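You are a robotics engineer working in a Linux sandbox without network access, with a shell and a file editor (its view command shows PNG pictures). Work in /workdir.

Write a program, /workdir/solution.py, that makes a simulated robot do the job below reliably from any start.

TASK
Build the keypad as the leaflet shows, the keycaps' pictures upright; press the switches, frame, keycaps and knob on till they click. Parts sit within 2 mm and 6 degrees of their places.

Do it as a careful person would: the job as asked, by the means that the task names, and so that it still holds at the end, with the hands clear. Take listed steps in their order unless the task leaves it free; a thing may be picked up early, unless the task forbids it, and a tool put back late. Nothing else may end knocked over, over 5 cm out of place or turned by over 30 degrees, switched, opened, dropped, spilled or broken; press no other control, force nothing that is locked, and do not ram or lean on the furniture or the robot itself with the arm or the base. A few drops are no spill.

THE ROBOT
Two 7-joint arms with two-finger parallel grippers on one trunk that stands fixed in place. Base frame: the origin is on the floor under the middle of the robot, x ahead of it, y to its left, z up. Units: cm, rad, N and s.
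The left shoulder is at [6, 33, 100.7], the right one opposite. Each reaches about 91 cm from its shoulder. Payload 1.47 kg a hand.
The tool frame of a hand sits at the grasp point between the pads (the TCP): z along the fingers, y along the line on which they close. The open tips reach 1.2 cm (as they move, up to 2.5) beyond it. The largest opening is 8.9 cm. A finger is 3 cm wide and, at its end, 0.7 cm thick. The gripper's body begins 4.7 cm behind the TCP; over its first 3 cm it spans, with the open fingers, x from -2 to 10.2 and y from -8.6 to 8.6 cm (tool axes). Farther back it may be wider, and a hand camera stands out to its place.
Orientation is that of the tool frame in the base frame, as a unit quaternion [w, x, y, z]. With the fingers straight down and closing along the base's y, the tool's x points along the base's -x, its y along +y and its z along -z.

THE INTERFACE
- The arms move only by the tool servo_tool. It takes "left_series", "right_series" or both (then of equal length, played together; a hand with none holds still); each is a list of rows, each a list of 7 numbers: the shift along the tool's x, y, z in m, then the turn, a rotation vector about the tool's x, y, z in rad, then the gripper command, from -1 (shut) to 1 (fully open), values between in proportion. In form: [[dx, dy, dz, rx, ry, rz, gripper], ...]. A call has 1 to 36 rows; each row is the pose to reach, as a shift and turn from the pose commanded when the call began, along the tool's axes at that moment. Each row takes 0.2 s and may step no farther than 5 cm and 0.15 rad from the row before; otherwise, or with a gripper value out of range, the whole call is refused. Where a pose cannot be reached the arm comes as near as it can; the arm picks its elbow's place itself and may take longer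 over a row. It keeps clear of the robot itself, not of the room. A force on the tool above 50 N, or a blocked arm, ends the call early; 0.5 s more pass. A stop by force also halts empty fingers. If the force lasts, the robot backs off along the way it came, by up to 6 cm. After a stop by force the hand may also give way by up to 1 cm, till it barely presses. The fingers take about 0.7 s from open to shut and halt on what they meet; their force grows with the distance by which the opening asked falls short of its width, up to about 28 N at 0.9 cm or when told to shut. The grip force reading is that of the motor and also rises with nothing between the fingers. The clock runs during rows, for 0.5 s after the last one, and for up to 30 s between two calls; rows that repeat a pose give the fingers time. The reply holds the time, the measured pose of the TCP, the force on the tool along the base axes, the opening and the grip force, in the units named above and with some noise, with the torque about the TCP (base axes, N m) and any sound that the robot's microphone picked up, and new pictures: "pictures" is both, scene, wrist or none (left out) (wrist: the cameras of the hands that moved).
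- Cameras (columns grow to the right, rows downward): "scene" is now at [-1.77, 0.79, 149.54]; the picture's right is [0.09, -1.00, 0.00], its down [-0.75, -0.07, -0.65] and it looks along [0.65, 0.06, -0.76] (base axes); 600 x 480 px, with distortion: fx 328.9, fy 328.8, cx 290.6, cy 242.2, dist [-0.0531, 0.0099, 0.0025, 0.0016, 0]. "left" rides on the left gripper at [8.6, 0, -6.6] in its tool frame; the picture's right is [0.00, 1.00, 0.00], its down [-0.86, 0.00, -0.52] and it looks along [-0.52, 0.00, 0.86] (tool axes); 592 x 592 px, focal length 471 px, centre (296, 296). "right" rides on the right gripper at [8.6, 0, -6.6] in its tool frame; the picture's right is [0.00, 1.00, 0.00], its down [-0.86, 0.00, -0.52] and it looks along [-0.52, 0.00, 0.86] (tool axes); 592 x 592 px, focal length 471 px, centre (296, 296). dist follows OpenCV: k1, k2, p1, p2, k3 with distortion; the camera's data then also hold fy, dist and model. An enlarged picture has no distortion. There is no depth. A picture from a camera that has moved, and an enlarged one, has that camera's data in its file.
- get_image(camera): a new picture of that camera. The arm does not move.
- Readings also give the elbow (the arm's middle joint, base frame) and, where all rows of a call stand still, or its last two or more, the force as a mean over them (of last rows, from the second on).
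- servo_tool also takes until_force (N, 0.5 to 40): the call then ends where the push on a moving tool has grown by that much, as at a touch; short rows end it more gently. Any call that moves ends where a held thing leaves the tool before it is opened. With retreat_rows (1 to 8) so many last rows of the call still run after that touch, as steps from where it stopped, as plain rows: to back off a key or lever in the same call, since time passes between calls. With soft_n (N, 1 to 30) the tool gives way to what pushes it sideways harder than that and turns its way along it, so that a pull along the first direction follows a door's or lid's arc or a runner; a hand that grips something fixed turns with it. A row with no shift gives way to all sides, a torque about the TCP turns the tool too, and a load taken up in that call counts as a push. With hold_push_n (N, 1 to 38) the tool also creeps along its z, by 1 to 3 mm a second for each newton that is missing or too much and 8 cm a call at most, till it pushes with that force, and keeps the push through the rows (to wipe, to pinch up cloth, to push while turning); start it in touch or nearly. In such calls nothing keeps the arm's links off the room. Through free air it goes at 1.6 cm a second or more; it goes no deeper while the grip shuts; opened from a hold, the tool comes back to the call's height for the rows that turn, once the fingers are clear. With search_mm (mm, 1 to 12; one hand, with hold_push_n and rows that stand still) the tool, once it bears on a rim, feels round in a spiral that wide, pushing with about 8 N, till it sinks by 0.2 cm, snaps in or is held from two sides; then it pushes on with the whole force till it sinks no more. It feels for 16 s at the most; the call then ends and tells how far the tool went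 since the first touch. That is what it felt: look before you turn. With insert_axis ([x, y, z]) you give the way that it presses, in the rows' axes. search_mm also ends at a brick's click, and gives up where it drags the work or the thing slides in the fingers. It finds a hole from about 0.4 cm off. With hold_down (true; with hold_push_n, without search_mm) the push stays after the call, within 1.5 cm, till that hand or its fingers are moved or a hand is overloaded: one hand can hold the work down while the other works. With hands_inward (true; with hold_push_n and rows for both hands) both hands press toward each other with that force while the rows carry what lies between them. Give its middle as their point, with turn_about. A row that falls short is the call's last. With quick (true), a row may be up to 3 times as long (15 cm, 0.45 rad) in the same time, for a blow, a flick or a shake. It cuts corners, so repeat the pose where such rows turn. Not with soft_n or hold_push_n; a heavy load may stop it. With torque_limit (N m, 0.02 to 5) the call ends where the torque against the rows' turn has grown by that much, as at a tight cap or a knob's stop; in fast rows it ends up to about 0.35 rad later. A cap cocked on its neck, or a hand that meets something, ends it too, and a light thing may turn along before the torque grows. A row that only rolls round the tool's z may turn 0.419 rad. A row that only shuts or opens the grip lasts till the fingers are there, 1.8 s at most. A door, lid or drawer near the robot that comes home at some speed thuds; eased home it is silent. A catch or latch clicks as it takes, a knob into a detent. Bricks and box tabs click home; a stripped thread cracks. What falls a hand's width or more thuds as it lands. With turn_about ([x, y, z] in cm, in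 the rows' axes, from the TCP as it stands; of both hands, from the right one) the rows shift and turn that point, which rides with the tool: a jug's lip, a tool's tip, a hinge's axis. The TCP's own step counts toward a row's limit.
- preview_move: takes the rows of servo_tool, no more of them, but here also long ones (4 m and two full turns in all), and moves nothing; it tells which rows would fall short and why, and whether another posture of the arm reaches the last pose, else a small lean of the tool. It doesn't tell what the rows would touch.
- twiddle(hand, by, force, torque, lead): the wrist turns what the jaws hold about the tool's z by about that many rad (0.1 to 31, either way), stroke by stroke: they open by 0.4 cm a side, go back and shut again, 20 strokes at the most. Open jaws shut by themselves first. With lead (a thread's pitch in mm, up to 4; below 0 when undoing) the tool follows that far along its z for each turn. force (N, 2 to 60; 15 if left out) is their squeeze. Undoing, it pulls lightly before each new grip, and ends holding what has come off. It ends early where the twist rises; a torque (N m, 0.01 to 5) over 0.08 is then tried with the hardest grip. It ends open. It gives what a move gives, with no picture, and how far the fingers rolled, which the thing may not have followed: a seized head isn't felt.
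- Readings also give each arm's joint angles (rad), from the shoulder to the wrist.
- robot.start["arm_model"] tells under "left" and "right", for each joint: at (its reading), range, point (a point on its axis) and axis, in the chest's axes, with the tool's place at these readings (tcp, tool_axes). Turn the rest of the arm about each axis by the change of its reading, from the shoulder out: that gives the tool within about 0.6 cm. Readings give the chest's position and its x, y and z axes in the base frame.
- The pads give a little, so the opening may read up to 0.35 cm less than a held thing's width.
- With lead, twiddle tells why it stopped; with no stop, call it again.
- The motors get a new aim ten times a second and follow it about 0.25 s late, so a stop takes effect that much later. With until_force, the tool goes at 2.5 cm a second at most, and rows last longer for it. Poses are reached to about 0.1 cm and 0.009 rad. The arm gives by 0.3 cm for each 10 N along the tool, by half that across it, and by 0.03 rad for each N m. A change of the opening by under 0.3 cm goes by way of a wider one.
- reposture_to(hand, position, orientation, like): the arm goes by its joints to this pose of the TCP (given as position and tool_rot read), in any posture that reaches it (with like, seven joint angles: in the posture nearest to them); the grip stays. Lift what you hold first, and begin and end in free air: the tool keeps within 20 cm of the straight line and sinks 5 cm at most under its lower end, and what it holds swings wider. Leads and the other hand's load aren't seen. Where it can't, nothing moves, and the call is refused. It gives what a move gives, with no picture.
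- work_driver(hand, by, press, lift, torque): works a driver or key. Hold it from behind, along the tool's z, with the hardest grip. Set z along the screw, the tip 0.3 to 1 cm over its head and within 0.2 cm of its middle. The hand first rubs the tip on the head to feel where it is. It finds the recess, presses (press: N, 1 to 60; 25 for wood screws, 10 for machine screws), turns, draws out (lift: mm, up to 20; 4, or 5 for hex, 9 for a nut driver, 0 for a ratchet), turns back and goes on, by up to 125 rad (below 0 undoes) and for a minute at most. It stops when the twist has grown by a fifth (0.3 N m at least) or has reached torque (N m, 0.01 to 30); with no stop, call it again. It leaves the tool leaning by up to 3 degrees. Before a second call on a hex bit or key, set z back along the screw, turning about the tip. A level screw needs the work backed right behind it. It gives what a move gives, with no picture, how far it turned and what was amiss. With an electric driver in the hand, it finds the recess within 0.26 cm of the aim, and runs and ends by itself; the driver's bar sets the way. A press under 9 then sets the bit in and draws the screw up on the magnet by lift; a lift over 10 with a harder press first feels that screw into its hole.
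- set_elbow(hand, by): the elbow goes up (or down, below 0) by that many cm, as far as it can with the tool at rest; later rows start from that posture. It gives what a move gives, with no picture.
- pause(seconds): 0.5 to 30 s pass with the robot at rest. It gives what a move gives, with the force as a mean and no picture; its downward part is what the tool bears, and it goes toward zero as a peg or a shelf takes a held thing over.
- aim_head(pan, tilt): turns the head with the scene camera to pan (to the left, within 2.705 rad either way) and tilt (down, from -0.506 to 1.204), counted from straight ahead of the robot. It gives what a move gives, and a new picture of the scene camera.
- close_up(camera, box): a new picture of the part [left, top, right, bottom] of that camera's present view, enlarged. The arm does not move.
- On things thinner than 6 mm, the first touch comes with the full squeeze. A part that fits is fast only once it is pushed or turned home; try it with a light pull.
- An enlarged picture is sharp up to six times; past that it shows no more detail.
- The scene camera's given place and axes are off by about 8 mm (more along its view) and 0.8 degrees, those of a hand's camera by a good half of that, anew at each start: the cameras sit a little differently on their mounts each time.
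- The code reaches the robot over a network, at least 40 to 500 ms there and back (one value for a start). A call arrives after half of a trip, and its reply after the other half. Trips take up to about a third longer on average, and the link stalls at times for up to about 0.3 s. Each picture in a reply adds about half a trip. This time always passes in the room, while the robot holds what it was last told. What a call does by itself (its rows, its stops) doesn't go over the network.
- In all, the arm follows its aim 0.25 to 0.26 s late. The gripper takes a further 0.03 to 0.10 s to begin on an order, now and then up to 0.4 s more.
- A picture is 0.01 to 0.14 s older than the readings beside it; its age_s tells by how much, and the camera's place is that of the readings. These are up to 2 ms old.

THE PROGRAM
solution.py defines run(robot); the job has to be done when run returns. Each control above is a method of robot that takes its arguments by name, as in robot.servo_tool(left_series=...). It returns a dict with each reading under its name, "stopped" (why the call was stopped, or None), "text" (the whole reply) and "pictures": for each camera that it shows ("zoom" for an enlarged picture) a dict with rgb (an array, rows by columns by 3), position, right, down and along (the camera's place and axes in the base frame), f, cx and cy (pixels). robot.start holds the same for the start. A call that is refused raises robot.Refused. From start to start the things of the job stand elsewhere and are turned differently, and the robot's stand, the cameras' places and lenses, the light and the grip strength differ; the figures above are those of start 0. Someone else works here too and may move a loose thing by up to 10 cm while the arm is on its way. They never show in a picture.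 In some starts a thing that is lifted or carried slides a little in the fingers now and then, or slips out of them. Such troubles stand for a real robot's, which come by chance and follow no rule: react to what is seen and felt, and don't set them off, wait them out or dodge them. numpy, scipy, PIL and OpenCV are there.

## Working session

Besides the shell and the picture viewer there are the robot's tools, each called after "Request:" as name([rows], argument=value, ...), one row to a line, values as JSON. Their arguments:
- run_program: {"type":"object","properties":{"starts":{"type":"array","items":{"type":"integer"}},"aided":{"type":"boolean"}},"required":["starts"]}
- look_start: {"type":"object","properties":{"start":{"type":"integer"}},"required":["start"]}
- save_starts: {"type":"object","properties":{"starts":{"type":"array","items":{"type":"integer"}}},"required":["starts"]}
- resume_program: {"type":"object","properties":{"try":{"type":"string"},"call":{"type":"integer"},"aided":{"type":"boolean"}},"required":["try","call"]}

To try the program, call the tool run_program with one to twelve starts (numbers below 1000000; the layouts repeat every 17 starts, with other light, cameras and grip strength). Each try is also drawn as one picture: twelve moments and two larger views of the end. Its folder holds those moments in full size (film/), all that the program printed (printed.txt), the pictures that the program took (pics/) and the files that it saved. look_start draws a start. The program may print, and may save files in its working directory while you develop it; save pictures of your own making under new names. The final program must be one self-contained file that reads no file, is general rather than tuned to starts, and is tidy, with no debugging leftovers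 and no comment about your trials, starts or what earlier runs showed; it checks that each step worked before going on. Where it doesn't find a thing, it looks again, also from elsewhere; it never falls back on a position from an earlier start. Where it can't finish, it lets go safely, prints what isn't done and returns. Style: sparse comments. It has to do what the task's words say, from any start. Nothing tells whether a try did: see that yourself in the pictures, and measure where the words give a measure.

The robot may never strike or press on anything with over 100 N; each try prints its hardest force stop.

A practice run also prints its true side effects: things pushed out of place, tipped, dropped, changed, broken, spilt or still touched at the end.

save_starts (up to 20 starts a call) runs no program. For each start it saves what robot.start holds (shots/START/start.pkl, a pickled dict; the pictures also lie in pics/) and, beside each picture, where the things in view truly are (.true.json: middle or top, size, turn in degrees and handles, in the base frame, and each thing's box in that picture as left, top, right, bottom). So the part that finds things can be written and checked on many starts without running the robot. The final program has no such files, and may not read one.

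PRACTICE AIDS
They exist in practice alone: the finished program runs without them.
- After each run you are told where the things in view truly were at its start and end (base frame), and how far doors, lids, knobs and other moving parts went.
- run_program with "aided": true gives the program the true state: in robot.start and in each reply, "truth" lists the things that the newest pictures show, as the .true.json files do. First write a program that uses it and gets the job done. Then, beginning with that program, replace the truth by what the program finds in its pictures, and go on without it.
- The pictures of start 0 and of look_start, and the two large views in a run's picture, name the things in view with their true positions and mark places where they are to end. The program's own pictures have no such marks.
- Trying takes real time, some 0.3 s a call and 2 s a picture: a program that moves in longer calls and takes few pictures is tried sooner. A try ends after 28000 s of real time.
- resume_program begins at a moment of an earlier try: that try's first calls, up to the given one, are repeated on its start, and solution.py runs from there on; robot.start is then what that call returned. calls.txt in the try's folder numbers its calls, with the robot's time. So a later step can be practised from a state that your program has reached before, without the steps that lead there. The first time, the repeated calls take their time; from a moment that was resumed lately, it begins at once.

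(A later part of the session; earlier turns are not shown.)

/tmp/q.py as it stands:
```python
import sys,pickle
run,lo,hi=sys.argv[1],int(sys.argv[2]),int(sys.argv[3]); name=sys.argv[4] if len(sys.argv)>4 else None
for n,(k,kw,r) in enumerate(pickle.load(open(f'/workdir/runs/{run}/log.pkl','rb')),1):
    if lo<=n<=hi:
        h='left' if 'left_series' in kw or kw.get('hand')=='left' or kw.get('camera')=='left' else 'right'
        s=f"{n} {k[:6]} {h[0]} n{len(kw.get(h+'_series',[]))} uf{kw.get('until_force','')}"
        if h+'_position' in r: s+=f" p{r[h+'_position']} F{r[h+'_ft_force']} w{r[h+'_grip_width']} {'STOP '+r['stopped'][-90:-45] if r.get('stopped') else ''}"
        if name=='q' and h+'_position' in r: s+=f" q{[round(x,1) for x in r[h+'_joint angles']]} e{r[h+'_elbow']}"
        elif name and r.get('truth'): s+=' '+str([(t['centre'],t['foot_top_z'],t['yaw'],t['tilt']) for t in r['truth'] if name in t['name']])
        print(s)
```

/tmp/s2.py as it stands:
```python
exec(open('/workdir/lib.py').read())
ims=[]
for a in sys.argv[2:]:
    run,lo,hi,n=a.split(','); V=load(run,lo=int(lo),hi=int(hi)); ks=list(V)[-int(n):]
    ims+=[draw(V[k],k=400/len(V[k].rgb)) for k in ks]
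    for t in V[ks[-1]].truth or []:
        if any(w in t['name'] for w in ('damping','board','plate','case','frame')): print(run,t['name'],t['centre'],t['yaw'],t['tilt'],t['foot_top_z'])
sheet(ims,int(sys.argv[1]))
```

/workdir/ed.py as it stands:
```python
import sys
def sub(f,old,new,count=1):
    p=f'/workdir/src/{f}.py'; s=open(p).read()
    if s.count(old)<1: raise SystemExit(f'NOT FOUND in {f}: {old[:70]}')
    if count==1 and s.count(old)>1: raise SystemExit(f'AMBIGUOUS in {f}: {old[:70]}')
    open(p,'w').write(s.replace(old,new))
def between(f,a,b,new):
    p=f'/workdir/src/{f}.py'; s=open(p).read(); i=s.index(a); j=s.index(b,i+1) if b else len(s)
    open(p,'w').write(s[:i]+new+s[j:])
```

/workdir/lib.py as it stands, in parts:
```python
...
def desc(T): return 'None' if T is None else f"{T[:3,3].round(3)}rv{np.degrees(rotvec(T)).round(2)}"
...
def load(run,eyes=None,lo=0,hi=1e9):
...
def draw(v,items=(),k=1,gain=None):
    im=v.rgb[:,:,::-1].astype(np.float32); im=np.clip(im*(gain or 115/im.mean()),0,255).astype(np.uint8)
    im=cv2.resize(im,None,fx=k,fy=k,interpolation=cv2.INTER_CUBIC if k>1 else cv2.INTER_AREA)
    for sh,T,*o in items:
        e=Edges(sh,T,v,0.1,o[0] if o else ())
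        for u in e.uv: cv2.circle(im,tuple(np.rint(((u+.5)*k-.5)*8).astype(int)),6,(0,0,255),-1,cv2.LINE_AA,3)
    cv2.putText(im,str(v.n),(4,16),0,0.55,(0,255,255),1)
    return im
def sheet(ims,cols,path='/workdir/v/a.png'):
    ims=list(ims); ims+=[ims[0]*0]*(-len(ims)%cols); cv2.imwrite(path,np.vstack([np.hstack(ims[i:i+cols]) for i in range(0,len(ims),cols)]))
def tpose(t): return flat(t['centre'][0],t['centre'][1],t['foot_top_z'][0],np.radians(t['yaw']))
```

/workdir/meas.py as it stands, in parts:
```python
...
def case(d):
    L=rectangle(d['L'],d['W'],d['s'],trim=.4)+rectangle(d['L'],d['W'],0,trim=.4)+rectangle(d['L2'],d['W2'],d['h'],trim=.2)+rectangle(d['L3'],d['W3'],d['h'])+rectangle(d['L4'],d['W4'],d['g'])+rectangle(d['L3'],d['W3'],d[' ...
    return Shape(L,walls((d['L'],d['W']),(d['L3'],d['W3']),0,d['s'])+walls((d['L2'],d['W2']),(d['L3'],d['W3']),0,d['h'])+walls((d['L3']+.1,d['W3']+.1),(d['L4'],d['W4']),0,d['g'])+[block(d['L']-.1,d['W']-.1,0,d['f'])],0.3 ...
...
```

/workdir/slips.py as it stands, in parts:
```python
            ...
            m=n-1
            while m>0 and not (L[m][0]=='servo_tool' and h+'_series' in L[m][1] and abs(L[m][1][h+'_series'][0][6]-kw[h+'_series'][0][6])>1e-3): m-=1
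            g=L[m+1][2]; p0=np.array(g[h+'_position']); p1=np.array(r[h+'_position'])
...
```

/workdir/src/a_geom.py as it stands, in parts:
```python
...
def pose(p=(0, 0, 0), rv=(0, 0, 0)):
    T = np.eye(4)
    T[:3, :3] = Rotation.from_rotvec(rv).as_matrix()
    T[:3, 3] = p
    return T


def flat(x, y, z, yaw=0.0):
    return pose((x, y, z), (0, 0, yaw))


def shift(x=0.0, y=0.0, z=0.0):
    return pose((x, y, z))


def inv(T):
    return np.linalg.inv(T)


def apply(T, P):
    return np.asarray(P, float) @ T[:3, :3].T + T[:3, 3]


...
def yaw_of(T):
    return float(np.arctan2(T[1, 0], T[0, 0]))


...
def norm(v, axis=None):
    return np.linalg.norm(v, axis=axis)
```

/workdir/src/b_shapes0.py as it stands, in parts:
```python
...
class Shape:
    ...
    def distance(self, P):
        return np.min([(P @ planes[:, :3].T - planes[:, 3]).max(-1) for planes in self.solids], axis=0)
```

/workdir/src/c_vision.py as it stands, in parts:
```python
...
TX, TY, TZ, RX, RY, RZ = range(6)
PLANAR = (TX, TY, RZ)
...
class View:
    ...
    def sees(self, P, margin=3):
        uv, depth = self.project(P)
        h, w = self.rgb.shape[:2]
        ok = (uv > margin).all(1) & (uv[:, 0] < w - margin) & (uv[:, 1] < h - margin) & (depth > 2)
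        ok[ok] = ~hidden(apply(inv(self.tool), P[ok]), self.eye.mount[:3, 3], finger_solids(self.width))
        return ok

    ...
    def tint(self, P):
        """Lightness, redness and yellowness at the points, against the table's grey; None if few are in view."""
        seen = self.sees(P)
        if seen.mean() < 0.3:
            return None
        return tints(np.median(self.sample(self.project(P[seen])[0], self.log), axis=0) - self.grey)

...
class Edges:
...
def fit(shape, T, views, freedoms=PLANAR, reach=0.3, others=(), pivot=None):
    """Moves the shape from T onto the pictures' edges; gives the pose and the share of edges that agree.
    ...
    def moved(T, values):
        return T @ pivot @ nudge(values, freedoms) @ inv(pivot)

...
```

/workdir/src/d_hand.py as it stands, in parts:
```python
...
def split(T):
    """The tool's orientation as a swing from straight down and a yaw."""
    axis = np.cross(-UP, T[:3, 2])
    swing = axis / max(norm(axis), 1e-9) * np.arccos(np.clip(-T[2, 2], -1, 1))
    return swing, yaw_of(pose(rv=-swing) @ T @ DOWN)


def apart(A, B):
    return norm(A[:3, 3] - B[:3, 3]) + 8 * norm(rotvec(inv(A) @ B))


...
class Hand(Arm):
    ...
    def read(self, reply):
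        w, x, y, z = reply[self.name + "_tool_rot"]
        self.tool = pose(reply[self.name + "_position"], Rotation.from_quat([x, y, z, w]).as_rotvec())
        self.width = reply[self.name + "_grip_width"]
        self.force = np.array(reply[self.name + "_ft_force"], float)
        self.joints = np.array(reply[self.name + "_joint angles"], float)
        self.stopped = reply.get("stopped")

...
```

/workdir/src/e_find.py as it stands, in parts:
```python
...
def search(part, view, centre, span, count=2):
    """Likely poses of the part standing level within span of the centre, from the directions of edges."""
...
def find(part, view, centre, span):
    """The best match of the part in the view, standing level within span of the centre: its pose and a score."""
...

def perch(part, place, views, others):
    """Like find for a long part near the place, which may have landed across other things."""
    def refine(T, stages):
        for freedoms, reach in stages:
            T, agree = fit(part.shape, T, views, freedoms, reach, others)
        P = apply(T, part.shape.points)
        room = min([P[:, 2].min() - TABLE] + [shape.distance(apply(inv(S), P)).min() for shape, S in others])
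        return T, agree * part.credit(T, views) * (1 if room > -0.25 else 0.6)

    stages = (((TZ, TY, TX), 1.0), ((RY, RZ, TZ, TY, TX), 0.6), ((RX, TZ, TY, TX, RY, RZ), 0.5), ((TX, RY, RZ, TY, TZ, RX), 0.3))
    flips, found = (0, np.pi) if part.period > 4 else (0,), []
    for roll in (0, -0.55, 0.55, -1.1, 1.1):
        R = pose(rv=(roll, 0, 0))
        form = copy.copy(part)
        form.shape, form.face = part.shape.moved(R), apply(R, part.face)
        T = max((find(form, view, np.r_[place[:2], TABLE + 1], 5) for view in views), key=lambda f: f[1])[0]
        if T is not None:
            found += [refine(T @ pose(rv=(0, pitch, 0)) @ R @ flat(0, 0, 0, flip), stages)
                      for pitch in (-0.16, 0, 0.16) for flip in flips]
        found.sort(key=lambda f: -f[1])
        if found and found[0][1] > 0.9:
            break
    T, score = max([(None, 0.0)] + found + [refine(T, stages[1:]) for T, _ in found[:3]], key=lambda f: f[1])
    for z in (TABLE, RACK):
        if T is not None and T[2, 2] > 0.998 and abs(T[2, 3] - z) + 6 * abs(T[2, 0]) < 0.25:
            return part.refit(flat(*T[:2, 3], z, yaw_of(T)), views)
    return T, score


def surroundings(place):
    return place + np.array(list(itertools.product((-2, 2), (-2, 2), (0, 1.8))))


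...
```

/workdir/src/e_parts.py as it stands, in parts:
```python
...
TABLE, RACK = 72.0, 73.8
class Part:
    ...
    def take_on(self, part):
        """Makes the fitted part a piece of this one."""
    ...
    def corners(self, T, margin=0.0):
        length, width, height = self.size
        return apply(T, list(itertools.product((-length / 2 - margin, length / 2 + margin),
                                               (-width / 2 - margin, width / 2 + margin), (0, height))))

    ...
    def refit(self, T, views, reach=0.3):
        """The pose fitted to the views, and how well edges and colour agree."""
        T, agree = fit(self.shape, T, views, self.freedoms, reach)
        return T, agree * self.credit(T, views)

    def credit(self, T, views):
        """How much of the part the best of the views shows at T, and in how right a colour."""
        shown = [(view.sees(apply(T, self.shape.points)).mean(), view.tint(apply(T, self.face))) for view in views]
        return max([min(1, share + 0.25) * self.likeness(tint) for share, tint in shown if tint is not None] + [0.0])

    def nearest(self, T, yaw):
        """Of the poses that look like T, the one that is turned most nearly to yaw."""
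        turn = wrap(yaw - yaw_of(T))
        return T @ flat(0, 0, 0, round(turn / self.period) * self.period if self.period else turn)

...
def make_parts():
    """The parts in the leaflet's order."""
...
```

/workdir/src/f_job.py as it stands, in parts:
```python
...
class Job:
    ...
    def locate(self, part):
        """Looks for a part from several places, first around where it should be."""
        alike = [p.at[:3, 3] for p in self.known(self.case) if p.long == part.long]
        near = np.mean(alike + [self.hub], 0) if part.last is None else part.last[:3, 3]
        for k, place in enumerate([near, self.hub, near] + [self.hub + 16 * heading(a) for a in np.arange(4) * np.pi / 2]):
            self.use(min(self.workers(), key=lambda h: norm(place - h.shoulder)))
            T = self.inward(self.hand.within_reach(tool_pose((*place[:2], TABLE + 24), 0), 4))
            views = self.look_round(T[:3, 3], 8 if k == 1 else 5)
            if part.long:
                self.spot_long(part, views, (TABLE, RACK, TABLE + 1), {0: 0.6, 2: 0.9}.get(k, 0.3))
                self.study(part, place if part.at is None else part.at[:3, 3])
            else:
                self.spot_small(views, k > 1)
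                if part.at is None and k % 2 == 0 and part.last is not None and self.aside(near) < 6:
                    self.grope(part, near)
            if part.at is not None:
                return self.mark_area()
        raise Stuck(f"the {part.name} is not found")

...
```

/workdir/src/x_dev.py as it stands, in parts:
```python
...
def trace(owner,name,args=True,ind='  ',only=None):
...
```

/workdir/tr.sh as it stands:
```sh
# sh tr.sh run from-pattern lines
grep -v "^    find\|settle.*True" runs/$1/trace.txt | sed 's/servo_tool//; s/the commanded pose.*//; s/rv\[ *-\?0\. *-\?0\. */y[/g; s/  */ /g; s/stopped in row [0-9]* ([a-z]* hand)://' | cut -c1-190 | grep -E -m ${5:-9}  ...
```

View /workdir/v/a.png

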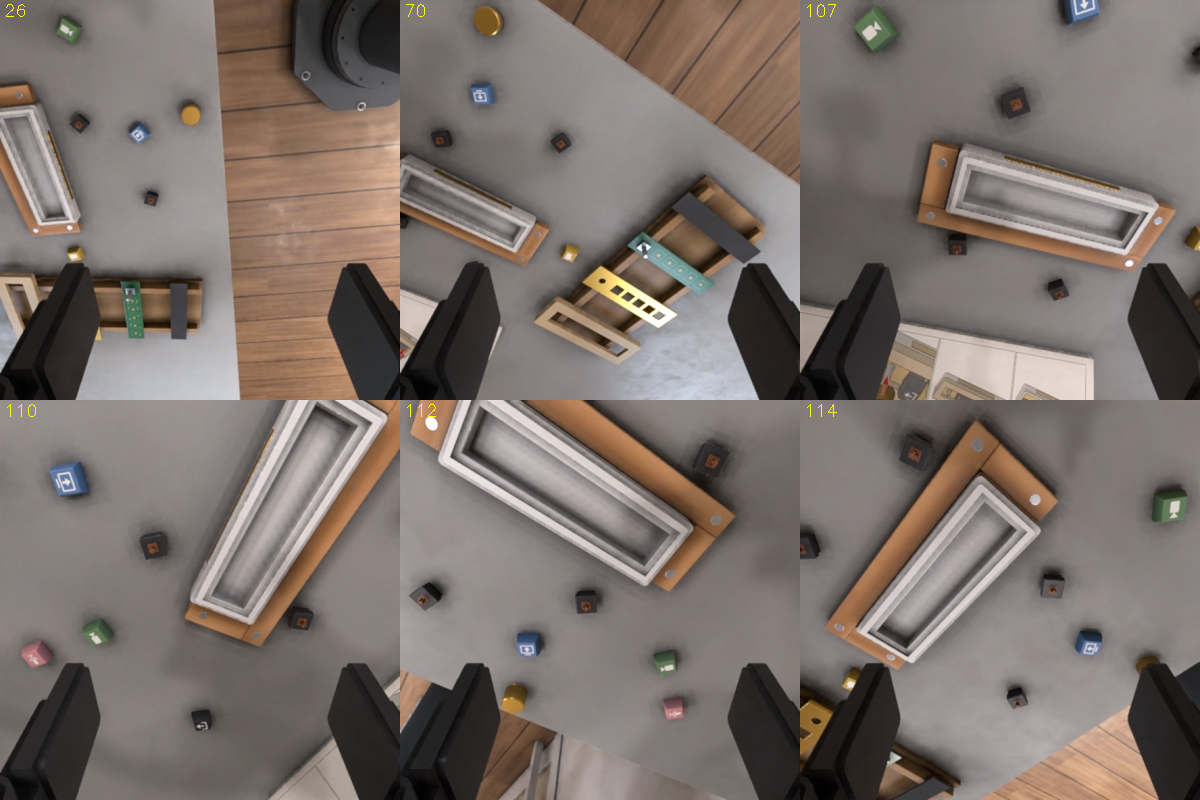

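```bash
cd /workdir; export OMP_NUM_THREADS=1; cat > /tmp/e1.py <<'E'
exec(open('/workdir/ed.py').read())
between('e_find','def perch(','def surroundings(','''def perch(part, place, views, others):
    """Like find for a long part near the place, which may have landed across other things."""
    def refine(T, stages):
        for freedoms, reach in stages:
            T, agree = fit(part.shape, T, views, freedoms, reach, others)
        P = apply(T, part.shape.points)
        room = min([P[:, 2].min() - TABLE] + [shape.distance(apply(inv(S), P)).min() for shape, S in others])
        return T, agree * part.credit(T, views) * (1 if room > -0.25 else 0.6)

    def spots(form, z):
        found = sorted((find(form, view, np.r_[place[:2], z], 5) for view in views), key=lambda f: -f[1])
        return [T for T, _ in found if T is not None]

    stages = (((TZ, TY, TX), 1.0), ((RY, RZ, TZ, TY, TX), 0.6), ((RX, TZ, TY, TX, RY, RZ), 0.5), ((TX, RY, RZ, TY, TZ, RX), 0.3))
    flips = [flat(0, 0, 0, flip) for flip in ((0, np.pi) if part.period > 4 else (0,))]
    level = [refine(T @ flip, [(PLANAR, 0.3)]) for z in (TABLE, RACK) for T in spots(part, z) for flip in flips]
    level, found = max(level + [(None, 0.0)], key=lambda f: f[1]), []
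    for roll in (0, -0.55, 0.55, -1.1, 1.1):
        if max(score for _, score in found + [level]) < 0.88:
            form, R = copy.copy(part), pose(rv=(roll, 0, 0))
            form.shape, form.face = part.shape.moved(R), apply(R, part.face)
            found += [refine(T @ pose(rv=(0, pitch, 0)) @ R @ flip, stages)
                      for T in spots(form, TABLE + 1)[:1 if roll else 2] for pitch in (-0.16, 0, 0.16) for flip in flips]
    found.sort(key=lambda f: -f[1])
    T, score = max([(None, 0.0)] + found + [refine(T, stages[1:]) for T, _ in found[:3]], key=lambda f: f[1])
    return level if score < level[1] + 0.06 or apart(T, part.nearest(level[0], yaw_of(T))) < 0.4 else (T, score)


''')
sub('e_find',"level + [(None, 0.0)], key","level + [(shift(), 0.0)], key")
sub('f_job',"{0: 0.6, 2: 0.9}.get(k, 0.3))","0.3 if part.last is None else {0: 0.6, 2: 0.9}.get(k, 0.3))")
E
python3 /tmp/e1.py; cat > /tmp/p1.py <<'E'
exec(open('/workdir/lib.py').read())
def state(run,n):
    cps=sorted(int(f.split('cp')[-1][:-4]) for f in glob.glob(f'/workdir/runs/{run}/cp*.pkl')); cp=max(c for c in cps if c<n)
    st=pickle.load(open(f'/workdir/runs/{run}/cp{cp}.pkl','rb')); parts=make_parts(); case=parts[0]
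    for p,s in zip(parts,st['parts']): p.at,p.last,p.form=s[0],s[1],p.forms[s[2]]
    for i in st['built']: case.take_on(parts[i])
    return cp,st,parts
def case_(a):
    run,n,name=a; cp,st,parts=state(run,n); case=parts[0]
    part=[p for p in parts if p.name==name][0]
    V=load(run,lo=cp,hi=n); ks=list(V); close=[V[k] for k in ks[-4:]]
    t=[t for v in close for t in v.truth if {'pad':'damping'}.get(name,name) in t['name']][0]
    L=shift(1.,-1.)@flat(*t['centre'][:2],73,np.radians(t['yaw']))
    t0=time.time(); T,sc=perch(part,L[:3,3],close,[(case.shape,case.at)])
    z=apply(T,part.corners(np.eye(4)))[:,2]
    return f"{a} -> {T[:3,3].round(2)} yaw {np.degrees(yaw_of(T)):.0f} tilt {np.degrees(np.arccos(min(1,T[2,2]))):.0f} z {z.min():.1f}-{z.max():.1f} score {sc:.2f} {time.time()-t0:.0f}s | truth {t['centre']} {t['yaw']} {t['tilt']} {t['foot_top_z']}"
if __name__=='__main__':
  for c in eval(sys.argv[1]): print(case_(c),flush=True)
E
timeout 570 python3 /tmp/p1.py "[('029_start15',n,'plate') for n in (88,175,197)]+[('028_start4',372,'pad'),('028_start14',147,'pad'),('028_start14',321,'pad'),('028_start1',237,'board'),('028_start15',375,'plate'),('028_start16',172,'pad')]"
```

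```text
('029_start15', 88, 'plate') -> [70.77 26.57 73.8 ] yaw 83 tilt 0 z 73.8-74.1 score 0.50 17s | truth [71.0, 27.6, 73.9] -98.0 0 [73.8, 74.1]
('029_start15', 175, 'plate') -> [70.72 26.48 73.8 ] yaw 83 tilt 0 z 73.8-74.1 score 0.45 16s | truth [71.0, 27.6, 73.9] -98.0 0 [73.8, 74.1]
('029_start15', 197, 'plate') -> [70.89 26.38 74.51] yaw 75 tilt 38 z 72.4-76.8 score 0.42 16s | truth [71.0, 27.6, 73.9] -98.0 0 [73.8, 74.1]
('028_start4', 372, 'pad') -> [55.69  8.07 72.99] yaw 108 tilt 50 z 72.0-74.1 score 0.68 18s | truth [55.6, 8.1, 73.1] -73.0 50 [72.0, 74.1]
('028_start14', 147, 'pad') -> [57.7  11.99 73.04] yaw 116 tilt 30 z 72.0-74.2 score 0.86 16s | truth [57.7, 12.0, 73.1] -64.0 30 [72.0, 74.3]
('028_start14', 321, 'pad') -> [57.72 11.92 73.18] yaw 116 tilt 65 z 72.0-74.4 score 0.87 17s | truth [57.8, 12.0, 73.2] -64.0 65 [72.0, 74.4]
('028_start1', 237, 'board') -> [59.14 11.7  73.49] yaw -91 tilt 13 z 72.0-77.1 score 0.91 22s | truth [59.2, 11.4, 74.6] -91.0 13 [72.0, 77.1]
('028_start15', 375, 'plate') -> [53.75 -2.09 73.07] yaw -91 tilt 38 z 72.0-74.4 score 0.76 44s | truth [53.6, -2.1, 73.2] -92.0 38 [72.0, 74.4]
('028_start16', 172, 'pad') -> [ 63.96 -24.59  73.81] yaw 54 tilt 19 z 72.0-75.8 score 0.82 18s | truth [63.9, -24.6, 73.9] -126.0 19 [72.0, 75.9]
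```

```bash
cd /workdir; f() { grep -v "recognise\|settle\|^    find\|ELBOW" runs/029_start$1/trace.txt | sed 's/servo_tool//; s/the commanded pose.*//; s/rv\[ *-\?0\. *-\?0\. */y[/g; s/  */ /g; s/stopped in row [0-9]* ([a-z]* hand)://' | cut -c1-150 | grep -m1 -A$3 "$2"; }; f 10 "DROP board" 22; echo; f 3 "DROP plate" 34
```

```text
DROP board [-2.64 2.72 2.4 ]y[0.7]
== cp 231 t 431.5 g board
 perch 252 -> ([58.98 5.47 72.72]rv[-27. 27.9 -88.3],0.946)
 study 252 board [58.81 5.53 72. ] -> None
 locate 252 board -> None
== cp 252 t 488.4 install board
 refit 255 -> ([55.28 3.03 72. ]y[-91.4],0.846)
 confirm 255 case [55.28 3.05 72. ]y[-91.5] -> None
 take 258 case 0.000 L [55.28 3.05 72. ]y[-91.5] G(w1.25,l0.00) -> None
 # 259 uf12 z3.40 F[1.4, 0.1, 0.4] M[0.27, -0.02, 0.01] w1.23
 draw_away 262 board -> True
== cp 262 t 512.6 g board
 perch 283 -> ([59.32 5.47 72. ]y[-90.5],0.929)
 study 283 board [59.27 5.45 72. ] -> None
 locate 283 board -> None
== cp 283 t 558.6 install board
 draw_away 283 board -> False
 refit 286 -> ([59.33 5.48 72. ]y[-90.4],0.983)
 confirm 286 board [59.32 5.47 72. ]y[-90.5] -> None
 take 288 TROUBLE the fingers met something beside the board
== cp 291 t 600.6 g board
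 perch 312 -> ([59.31 5.46 72. ]y[-90.5],0.916)
 study 312 board [59.31 5.49 72. ] -> None

DROP plate [-9.65 6.23 2.53]y[-9.6]
== cp 237 t 477.7 g plate
 perch 259 -> ([ 63.58 -30.77 73.58]rv[ 6. 3.3 -120.7],0.793)
 study 259 plate [ 63.64 -30.83 73.8 ] -> None
 locate 259 plate -> None
== cp 259 t 540.6 install plate
 refit 262 -> ([ 63.6 -30.78 73.58]rv[ 6. 3.3 -120.6],0.901)
 confirm 262 plate [ 63.58 -30.77 73.58]rv[ 6. 3.3 -120.7] -> None
 take 266 plate 2.109 R [ 63.58 -30.77 73.58]rv[ 6. 3.3 -120.7] G(w3.61,l0.00) -> None
 free_place 266 G(w3.61,l0.00) -2.145 -> [ 69.65 -38.85 74.54]rv[162.8 71.1 -8.1]
 lower 271 [ 69.65 -38.85 74.54]rv[162.8 71.1 -8.1] -> 0.058
== cp 274 t 600.4 install plate
 refit 278 -> ([ 65.49 -43.36 72. ]y[-131.9],0.904)
 confirm 278 plate [ 65.43 -43.39 72. ]y[-132.8] -> None
 take 280 TROUBLE the fingers met something beside the plate
== cp 283 t 613.0 g plate
 perch 305 -> ([ 65.49 -43.35 72. ]y[-131.9],0.860)
 study 305 plate [ 65.46 -43.39 72. ] -> None
 locate 305 plate -> None
== cp 305 t 666.2 install plate
 draw_away 305 plate -> False
 refit 308 -> ([ 65.47 -43.38 72. ]y[-131.9],0.996)
 confirm 308 plate [ 65.49 -43.35 72. ]y[-131.9] -> None
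 take 313 plate 1.800 R [ 65.49 -43.35 72. ]y[-131.9] G(w3.61,l0.00) -> None
 free_place 313 G(w3.61,l0.00) -2.130 -> [ 58.58 -54.33 74.44]rv[173.6 47.7 0. ]
 # 315  the held thing left the tool; 
 lower 315 TROUBLE the right hand did not get through ( the held thing left the tool; 
== cp 319 t 722.0 g plate
 perch 342 -> ([ 59.46 -48.81 72. ]y[-134.3],0.864)
 study 342 plate [ 59.37 -48.77 72. ] -> None
 locate 342 plate -> None
== cp 342 t 776.9 install plate
 draw_away 342 plate -> False
 refit 345 -> ([ 59.46 -48.82 72. ]y[-134.3],0.969)
 confirm 345 plate [ 59.46 -48.81 72. ]y[-134.3] -> None
```

```bash
cd /workdir; export OMP_NUM_THREADS=1; cat > /tmp/p2.py <<'E'
exec(open('/workdir/lib.py').read())
parts=make_parts(); pl=parts[3]
V=load('029_start15',lo=166,hi=175); vs=[V[k] for k in list(V)[-4:]]
T0=flat(70.95,27.7,73.8,np.radians(-97.5))
for v in vs:
    T,a=fit(pl.shape,T0,[v]); print(v.n,desc(T),round(a,2),'credit',round(pl.credit(T,[v]),2),v.tint(apply(T,pl.face)),v.sees(apply(T,pl.shape.points)).mean().round(2), [desc(S) for S in search(pl,v,np.r_[70,27,73.8],5)])
print(pl.refit(T0,vs)[1])
sheet([draw(v,[(pl.shape,T0)]) for v in vs],2)
E
python3 /tmp/p2.py; python3 /tmp/q.py 029_start10 286 289 board | cut -c1-200; python3 /tmp/q.py 029_start3 278 281 plate | cut -c1-200;
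```

```text
168 [70.877 27.713 73.8  ]rv[ -0.    -0.   -97.14] 0.83 credit 0.11 [ 0.754 -0.037  0.112] 1.0 ['[70.8 26.6 73.8]rv[ 0.    0.   83.08]', '[71.  27.8 73.8]rv[ 0.    0.   83.08]']
171 [70.95 27.7  73.8 ]rv[ -0.   -0.  -97.5] 0.0 credit 0.0 None 0.02 []
173 [70.95 27.7  73.8 ]rv[ -0.   -0.  -97.5] 0.0 credit 0.0 None 0.0 []
175 [70.95 27.7  73.8 ]rv[ -0.   -0.  -97.5] 0.0 credit 0.0 None 0.0 []
0.08970512429195836
286 close_ l n0 uf [([59.3, 5.5, 73.1], [72.0, 74.2], -90.0, 0)]
287 servo_ l n6 uf p[59.35, 1.02, 76.55] F[-0.6, 0.0, 0.1] w2.65  [([59.3, 5.5, 73.1], [72.0, 74.2], -90.0, 0)]
288 servo_ l n10 uf4 p[59.3, 0.98, 75.59] F[-0.2, -0.4, 1.5] w2.65 STOP  as was asked; the commanded pose now lies on [([59.3, 5.5, 73.1], [72.0, 74.2], -90.0, 0)]
289 servo_ l n4 uf p[59.29, 1.09, 75.6] F[-0.5, -0.2, 0.6] w2.65  [([59.3, 5.5, 73.1], [72.0, 74.2], -90.0, 0)]
278 close_ r n0 uf [([65.5, -43.4, 72.1], [72.0, 72.3], -132.0, 0)]
279 servo_ r n6 uf p[65.49, -43.33, 76.22] F[-0.6, -0.3, -0.7] w5.03  [([65.5, -43.4, 72.1], [72.0, 72.3], -132.0, 0)]
280 servo_ r n8 uf4 p[65.46, -43.46, 75.18] F[0.2, 0.0, 0.2] w5.03 STOP  as was asked; the commanded pose now lies on [([65.5, -43.4, 72.1], [72.0, 72.3], -132.0, 0)]
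281 servo_ r n4 uf p[65.48, -43.45, 75.18] F[0.0, -0.1, 0.4] w5.03  [([65.5, -43.4, 72.1], [72.0, 72.3], -132.0, 0)]
```

View /workdir/v/a.png

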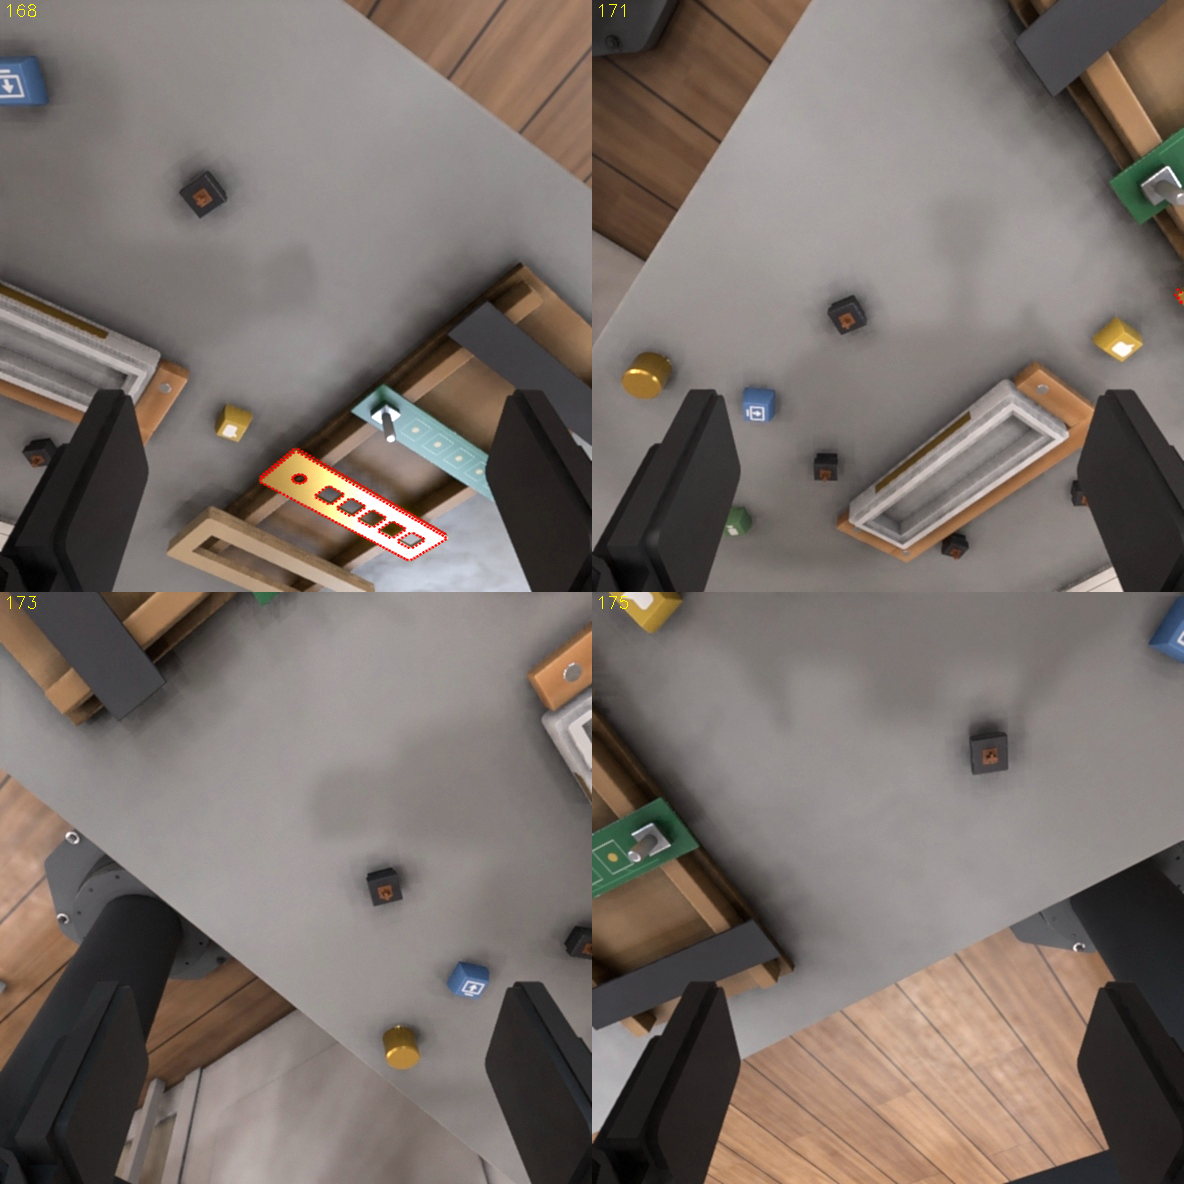

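```bash
cd /workdir; export OMP_NUM_THREADS=1; cat > f.sh <<'E'
# sh f.sh run pattern lines [nth]
grep -v "recognise\|settle\|^    find\|ELBOW\|^  locate\|^  study" runs/$1/trace.txt | sed 's/servo_tool//; s/the commanded pose.*//; s/rv\[ *-\?0\. *-\?0\. */y[/g; s/  */ /g; s/stopped in row [0-9]* ([a-z]* hand)://' | cut -c1-150 | awk -v p="$2" -v n=$3 -v k=${4:-1} '$0~p&&++c==k{m=n+1} m>0{print;m--}'
E
sh f.sh 029_start3 "cp 342" 14; grep "take.*TROUBLE" runs/029_start3/trace.txt | cut -c1-30 | tr '\n' ' '; echo; sh f.sh 029_start14 "DROP frame" 16;  sh f.sh 029_start4 "DROP frame" 60; python3 /tmp/s2.py 3 029_start3,270,278,1 029_start3,335,345,2 029_start14,915,928,2 029_start4,1070,1082,1 >/dev/null
```

```text
== cp 342 t 776.9 install plate
 draw_away 342 plate -> False
 refit 345 -> ([ 59.46 -48.82 72. ]y[-134.3],0.969)
 confirm 345 plate [ 59.46 -48.81 72. ]y[-134.3] -> None
 take 347 TROUBLE the fingers met something beside the plate
== cp 350 t 821.6 g plate
 perch 372 -> ([ 59.44 -48.81 72. ]y[-134.3],0.805)
== cp 372 t 873.6 install plate
 draw_away 372 plate -> False
 refit 375 -> ([ 59.48 -48.82 72. ]y[-134.2],0.884)
 confirm 375 plate [ 59.44 -48.81 72. ]y[-134.3] -> None
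 take 377 TROUBLE the fingers met something beside the plate
== cp 380 t 916.0 g plate
 perch 401 -> ([ 59.45 -48.82 72. ]y[-134.3],0.855)
== cp 401 t 962.6 install plate
  take 280 TROUBLE the fingers   take 347 TROUBLE the fingers   take 377 TROUBLE the fingers   take 406 TROUBLE the fingers   take 436 TROUBLE the fingers   take 465 TROUBLE the fingers 
DROP frame [-0.63 3.21 3.51]y[-2.5]
== cp 906 t 1617.2 g frame
 perch 928 -> ([60.07 9.1 73. ]rv[ 11. 22.2 121.9],0.957)
== cp 928 t 1675.2 install frame
 refit 931 -> ([57.03 6.71 72. ]y[-58.2],0.606)
 confirm 931 case [57.07 6.62 72. ]y[-58.7] -> None
 take 934 case 2.755 L [57.07 6.62 72. ]y[-58.7] G(w5.20,l0.00) -> None
 # 935 uf12 z2.68 F[1.0, 0.6, 0.6] M[-0.15, -0.14, 0.06] w5.17
 draw_away 938 frame -> True
== cp 938 t 1707.6 g frame
 perch 960 -> ([56.64 6.66 73.15]rv[ 10.8 22.8 119.8],0.972)
== cp 960 t 1764.3 install frame
 draw_away 960 frame -> False
 refit 969 -> ([56.65 6.7 73.14]rv[-19.7 9.3 -58.2],0.986)
 confirm 969 frame [56.64 6.66 73.15]rv[-19.7 9.3 -58. ] -> None
 take 971 TROUBLE the fingers met something beside the frame
== cp 974 t 1797.9 g frame
DROP frame [-15. 4.03 2.83]y[15.7]
== cp 1061 t 2182.6 g frame
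 perch 1081 -> ([61. 3.56 72.92]rv[ 6.7 -3.4 94.9],0.851)
== cp 1081 t 2227.8 install frame
 refit 1084 -> ([60.99 3.54 72.92]rv[ 3.3 6.5 -84.9],0.895)
 confirm 1084 frame [61. 3.56 72.92]rv[ 3.3 6.5 -84.9] -> None
 take 1088 frame 0.063 L [61. 3.56 72.92]rv[ 3.3 6.5 -84.9] G(w5.42,l0.00) -> None
 free_place 1088 G(w5.42,l0.00) -0.994 -> [60.84 3.08 74.44]rv[118.5 127.5 -4.6]
 lower 1092 [60.84 3.08 74.44]rv[118.5 127.5 -4.6] -> 1.606
== cp 1095 t 2277.6 install frame
 refit 1099 -> ([60.62 2.86 72. ]y[-86.3],0.324)
 confirm 1099 TROUBLE the frame is not where it was
 take 1099 TROUBLE the frame is not where it was
== cp 1102 t 2285.9 g frame
 perch 1122 -> ([60.63 2.98 72.89]rv[ 6.7 -3.1 93.1],0.820)
== cp 1122 t 2334.4 install frame
 draw_away 1122 frame -> False
 refit 1125 -> ([60.65 2.98 72.89]rv[ 3. 6.6 -86.7],0.816)
 confirm 1125 frame [60.63 2.98 72.89]rv[ 3. 6.6 -86.7] -> None
 take 1128 frame 0.060 L [60.63 2.98 72.89]rv[ 3. 6.6 -86.7] G(w5.42,l0.00) -> None
 free_place 1128 G(w5.42,l0.00) -1.015 -> [60.84 3.07 74.46]rv[ 128.4 -121.9 9.2]
 lower 1132 [60.84 3.07 74.46]rv[ 128.4 -121.9 9.2] -> 1.511
== cp 1135 t 2384.4 install frame
 refit 1140 -> ([60.6 2.76 72. ]y[-87.5],0.330)
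 confirm 1140 TROUBLE the frame is not where it was
 take 1140 TROUBLE the frame is not where it was
== cp 1143 t 2398.3 g frame
 perch 1163 -> ([60.61 2.92 72.93]rv[ 6.4 -3.2 91.9],0.752)
== cp 1163 t 2447.2 install frame
 draw_away 1163 frame -> False
 refit 1166 -> ([60.64 2.93 72.93]rv[ 3.1 6.4 -87.9],0.780)
 confirm 1166 frame [60.61 2.92 72.93]rv[ 3.1 6.4 -87.9] -> None
 take 1169 frame 0.240 L [60.61 2.92 72.93]rv[ 3.1 6.4 -87.9] G(w5.42,l0.00) -> None
 free_place 1169 G(w5.42,l0.00) -1.035 -> [60.88 2.08 74.45]rv[121.2 125.2 -4.3]
 lower 1173 [60.88 2.08 74.45]rv[121.2 125.2 -4.3] -> 1.631
== cp 1176 t 2492.6 install frame
 refit 1181 -> ([60.8 2.73 72. ]y[-89.8],0.430)
 confirm 1181 frame [60.92 2.95 72. ]y[-88.] -> None
 take 1184 frame 2.005 L [60.92 2.95 72. ]y[-88.] G(w5.39,l0.00) -> None
 fit sight [-0.03 0.02 -0. ]y[-0.4] 0.29
 fit sight [ 0.01 -0. 0.05]y[0.] 0.31
 lower 1194 [60.8 2.75 74.46]rv[ 127.5 -127. 0. ] -> 0.040
== cp 1197 t 2529.4 install frame
 refit 1200 -> ([60.84 2.68 72. ]y[-89.8],0.364)
 confirm 1200 frame [60.8 2.73 72. ]y[-89.8] -> None
 take 1203 frame 2.010 L [60.8 2.73 72. ]y[-89.8] G(w5.39,l0.00) -> None
 fit sight [-0.02 0.02 0. ]y[-0.6] 0.31
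 fit sight [ 0. -0. 0.01]y[0.] 0.32
 lower 1213 [60.84 2.67 74.47]rv[ 127.4 -127.1 0. ] -> 0.040
== cp 1216 t 2560.2 install frame
 refit 1221 -> ([60.87 2.54 72. ]y[-89.4],0.344)
 confirm 1221 TROUBLE the frame is not where it was
 take 1221 TROUBLE the frame is not where it was
== cp 1224 t 2574.0 g frame
 perch 1244 -> ([60.9 2.68 72.89]rv[ 6.7 -2.8 90.3],0.837)
== cp 1244 t 2623.3 install frame
 draw_away 1244 frame -> False
 refit 1247 -> ([60.9 2.65 72.88]rv[ 2.8 6.7 -89.6],0.835)
 confirm 1247 frame [60.9 2.68 72.89]rv[ 2.8 6.7 -89.5] -> None
 take 1250 frame 0.242 L [60.9 2.68 72.89]rv[ 2.8 6.7 -89.5] G(w5.42,l0.00) -> None
 free_place 1250 G(w5.42,l0.00) -1.063 -> [60.84 2.07 74.48]rv[ 125.6 -125.1 9.3]
```

View /workdir/v/a.png

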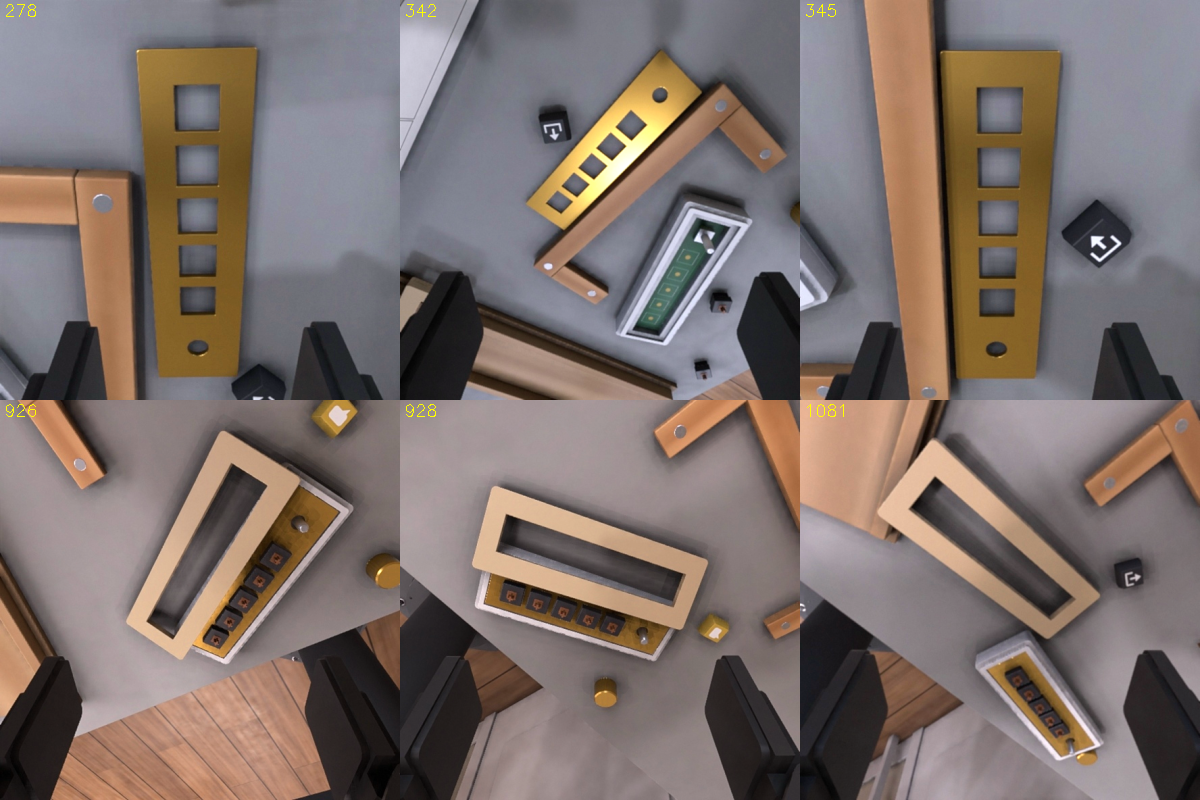

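```bash
cd /workdir; export OMP_NUM_THREADS=1; sh f.sh 029_start11 "DROP camera" 32; echo; sh f.sh 029_start7 "DROP chat" 12; echo; sh f.sh 029_start2 "DROP switch" 16; echo; sh f.sh 029_start1 "DROP switch" 8 2
```

```text
DROP camera [-2.96 -0.16 4.12]y[-27.4]
== cp 1133 t 2374.7 g camera
 fit see_keypad [-0.04 0.01 0. ]y[0.] 0.66
 free_place 1164 G(w1.78,l0.00) 0 -> [60.86 -9.56 76.51]rv[176. 36.3 -0.1]
 # 1165  the held thing left the tool; 
 lower 1165 TROUBLE the right hand did not arrive ( the held thing left the tool; 
 grope 1165 TROUBLE the right hand did not arrive ( the held thing left the tool; 
== cp 1169 t 2448.8 g camera
 fit see_keypad [0.03 0.01 0. ]y[0.1] 0.66
 free_place 1207 G(w0.98,l0.00) 0 -> [61.05 -9.74 76.13]rv[ 36.3 -176. 0.1]
 # 1208  the held thing left the tool; 
 lower 1208 TROUBLE the right hand did not arrive ( the held thing left the tool; 
 grope 1208 TROUBLE the right hand did not arrive ( the held thing left the tool; 
== cp 1212 t 2536.1 g camera
 fit see_keypad [-0.03 0.24 0. ]y[-1.6] 0.66
 free_place 1244 G(w1.02,l0.00) 0 -> [ 59.9 -10.82 76.13]rv[ 35.8 -176. 0.8]
 # 1245  the held thing left the tool; 
 lower 1245 TROUBLE the right hand did not arrive ( the held thing left the tool; 
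 grope 1245 TROUBLE the right hand did not arrive ( the held thing left the tool; 
== cp 1249 t 2612.3 g camera
 fit see_keypad [-0.02 0.27 0. ]y[-1.7] 0.65
 free_place 1277 G(w1.02,l0.00) 0 -> [ 59.93 -10.76 76.09]rv[175.9 35.6 -0.6]
 # 1278  the held thing left the tool; 
 lower 1278 TROUBLE the right hand did not arrive ( the held thing left the tool; 
 grope 1278 TROUBLE the right hand did not arrive ( the held thing left the tool; 
== cp 1282 t 2686.0 g camera
 fit see_keypad [0.01 0.26 0. ]y[-1.8] 0.64
 free_place 1308 G(w1.02,l0.00) 0 -> [ 60.89 -10.88 76.11]rv[176.1 35.4 -0.1]
 # 1309  the held thing left the tool; 
 lower 1309 TROUBLE the right hand did not arrive ( the held thing left the tool; 
 grope 1309 TROUBLE the right hand did not arrive ( the held thing left the tool; 
== cp 1313 t 2755.8 g camera
 fit see_keypad [-0.06 0.16 0. ]y[-0.9] 0.64

DROP chat [-1.41 -1.87 4.12]y[11.3]
== cp 948 t 2105.6 g chat
 fit see_keypad [-0.09 -0.01 0. ]y[-0.6] 0.82
 grope 1019 chat [51.86 0.27 76.1 ] -> None
 fit see_keypad [0.03 0.04 0. ]y[-0.] 0.71
 grope 1150 chat [51.86 0.27 76.1 ] -> None
 fit see_keypad [ 0. -0.03 0. ]y[0.1] 0.77
 grope 1299 chat [51.86 0.27 76.1 ] -> None
 examine 1350 [68.12 -4.43 72. ] -> None
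 fit see_keypad [-0.06 0.02 0. ]y[0.6] 0.71
 grope 1474 chat [51.86 0.27 76.1 ] -> None

DROP switch [-0.97 1.45 2.93]y[6.6]
 lower 441 [ 51.9 -15.24 75.18]rv[ 15. -179.4 -0. ] -> -0.360
== cp 444 t 997.7 install switch
 refit 449 -> ([ 52.5 -15.19 72. ]y[-170.4],0.000)
 confirm 449 TROUBLE the switch is not where it was
 take 449 TROUBLE the switch is not where it was
== cp 452 t 1014.2 g switch
 examine 745 [ 55.89 -47.21 72. ] -> None

DROP switch [ 3.53 -0.91 3.51]y[-6.2]
== cp 667 t 1551.4 g switch
 fit see_keypad [-0.02 0.05 0. ]y[-0.3] 0.78
 # 690 heard: thud, thud
 grope 725 switch [49.16 -0.94 75.52] -> None
 fit see_keypad [-0.03 -0.06 0. ]y[0.3] 0.82
 grope 842 switch [49.16 -0.94 75.52] -> None
 examine 950 [78.16 12.33 72. ] -> None
 fit see_keypad [0.02 0. 0. ]y[0.] 0.8
```

```bash
cd /workdir; export OMP_NUM_THREADS=1; python3 /tmp/q.py 029_start2 433 444 | cut -c1-120; python3 /tmp/q.py 029_start1 683 692 | cut -c1-120;  cat > /tmp/s3.py <<'E'
exec(open('/workdir/lib.py').read())
ims=[]
for a in sys.argv[2:]:
    run,lo,hi=a.split(','); V=load(run,lo=int(lo),hi=int(hi)); v=V[list(V)[-1]]
    ims+=[draw(v,k=592/len(v.rgb))]
    c=[t for t in v.truth if 'case' in t['name']]
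    if c:
        T=tpose(c[0]); print(run,v.n,[(t['name'].split()[-1],apply(inv(T),t['centre'])[:2].round(1).tolist(),[round(z-72,1) for z in t['foot_top_z']],t['tilt']) for t in v.truth if ('key' in t['name'] or 'knob' in t['name']) and norm(apply(inv(T),t['centre'])[:2])<8 and abs(apply(inv(T),t['centre'])[1])>0.15])
sheet(ims,int(sys.argv[1]))
E
python3 /tmp/q.py 029_start11 1145 1160 | grep get_im;  python3 /tmp/s3.py 2 029_start11,1133,1160 029_start11,1212,1243 029_start7,960,1000 029_start1,670,689
```

```text
433 servo_ l n3 uf p[59.15, -2.85, 78.1] F[0.7, -0.1, -0.5] w1.55 
434 servo_ l n3 uf p[59.15, -2.85, 78.1] F[0.0, -0.5, -0.2] w2.55 
435 servo_ l n3 uf p[59.15, -2.85, 78.1] F[0.4, -0.5, 0.7] w0.8 
436 servo_ l n3 uf p[59.15, -2.85, 78.1] F[0.6, -0.6, 0.1] w0.8 
437 servo_ l n3 uf p[59.12, -2.84, 78.62] F[0.4, -0.5, -0.3] w0.8 
438 servo_ l n10 uf p[51.97, -15.19, 77.43] F[0.2, -0.3, -0.4] w0.8 
439 servo_ l n3 uf p[51.94, -15.28, 77.6] F[0.1, 0.6, -0.7] w0.8 
440 servo_ l n7 uf4 p[51.86, -15.13, 75.97] F[-0.8, 0.0, 0.2] w0.8 
441 servo_ l n12 uf2.5 p[51.87, -15.29, 74.82] F[-0.3, 0.1, -0.5] w0.8 
442 servo_ l n4 uf p[51.88, -15.27, 74.71] F[-0.9, 0.5, 0.0] w2.95 
443 servo_ l n4 uf p[51.77, -15.25, 75.33] F[-0.7, 0.1, -0.1] w2.95 
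444 servo_ l n6 uf p[51.81, -15.32, 79.36] F[0.7, -0.5, -0.1] w2.95 
683 servo_ r n4 uf p[50.4, 2.58, 83.0] F[-0.4, -0.4, 0.7] w8.89 
684 get_im r n0 uf
685 servo_ r n15 uf p[49.94, -0.67, 83.03] F[-0.3, -0.1, -0.7] w6.49 
686 servo_ r n3 uf p[50.12, -0.65, 80.57] F[-0.2, -0.2, -0.1] w6.49 
687 servo_ r n2 uf p[50.12, -0.65, 80.58] F[0.8, -0.1, 0.6] w6.49 
688 servo_ r n11 uf3 p[50.11, -0.65, 77.58] F[0.0, -0.2, -0.3] w6.49 
689 servo_ r n5 uf p[50.16, -0.6, 77.77] F[-1.3, 0.9, 3.8] w0.69 
690 servo_ r n2 uf p[50.11, -0.6, 77.6] F[-0.8, 0.7, -0.1] w6.53 
691 servo_ r n7 uf3 p[49.93, -2.25, 77.59] F[0.5, 0.4, 0.7] w6.53 
692 servo_ r n5 uf p[49.93, -2.25, 77.59] F[-0.9, 0.8, 0.6] w0.5 
1158 get_im r n0 uf
029_start11 1158 [('keycap', [-2.4, -1.5], [2.2, 4.2], 105)]
029_start11 1231 [('keycap', [-1.7, -0.7], [2.0, 4.1], 143)]
029_start7 969 [('keycap', [-1.2, -2.2], [2.4, 3.5], 0)]
029_start1 684 [('switch', [4.5, -1.4], [1.7, 3.3], 90)]
```

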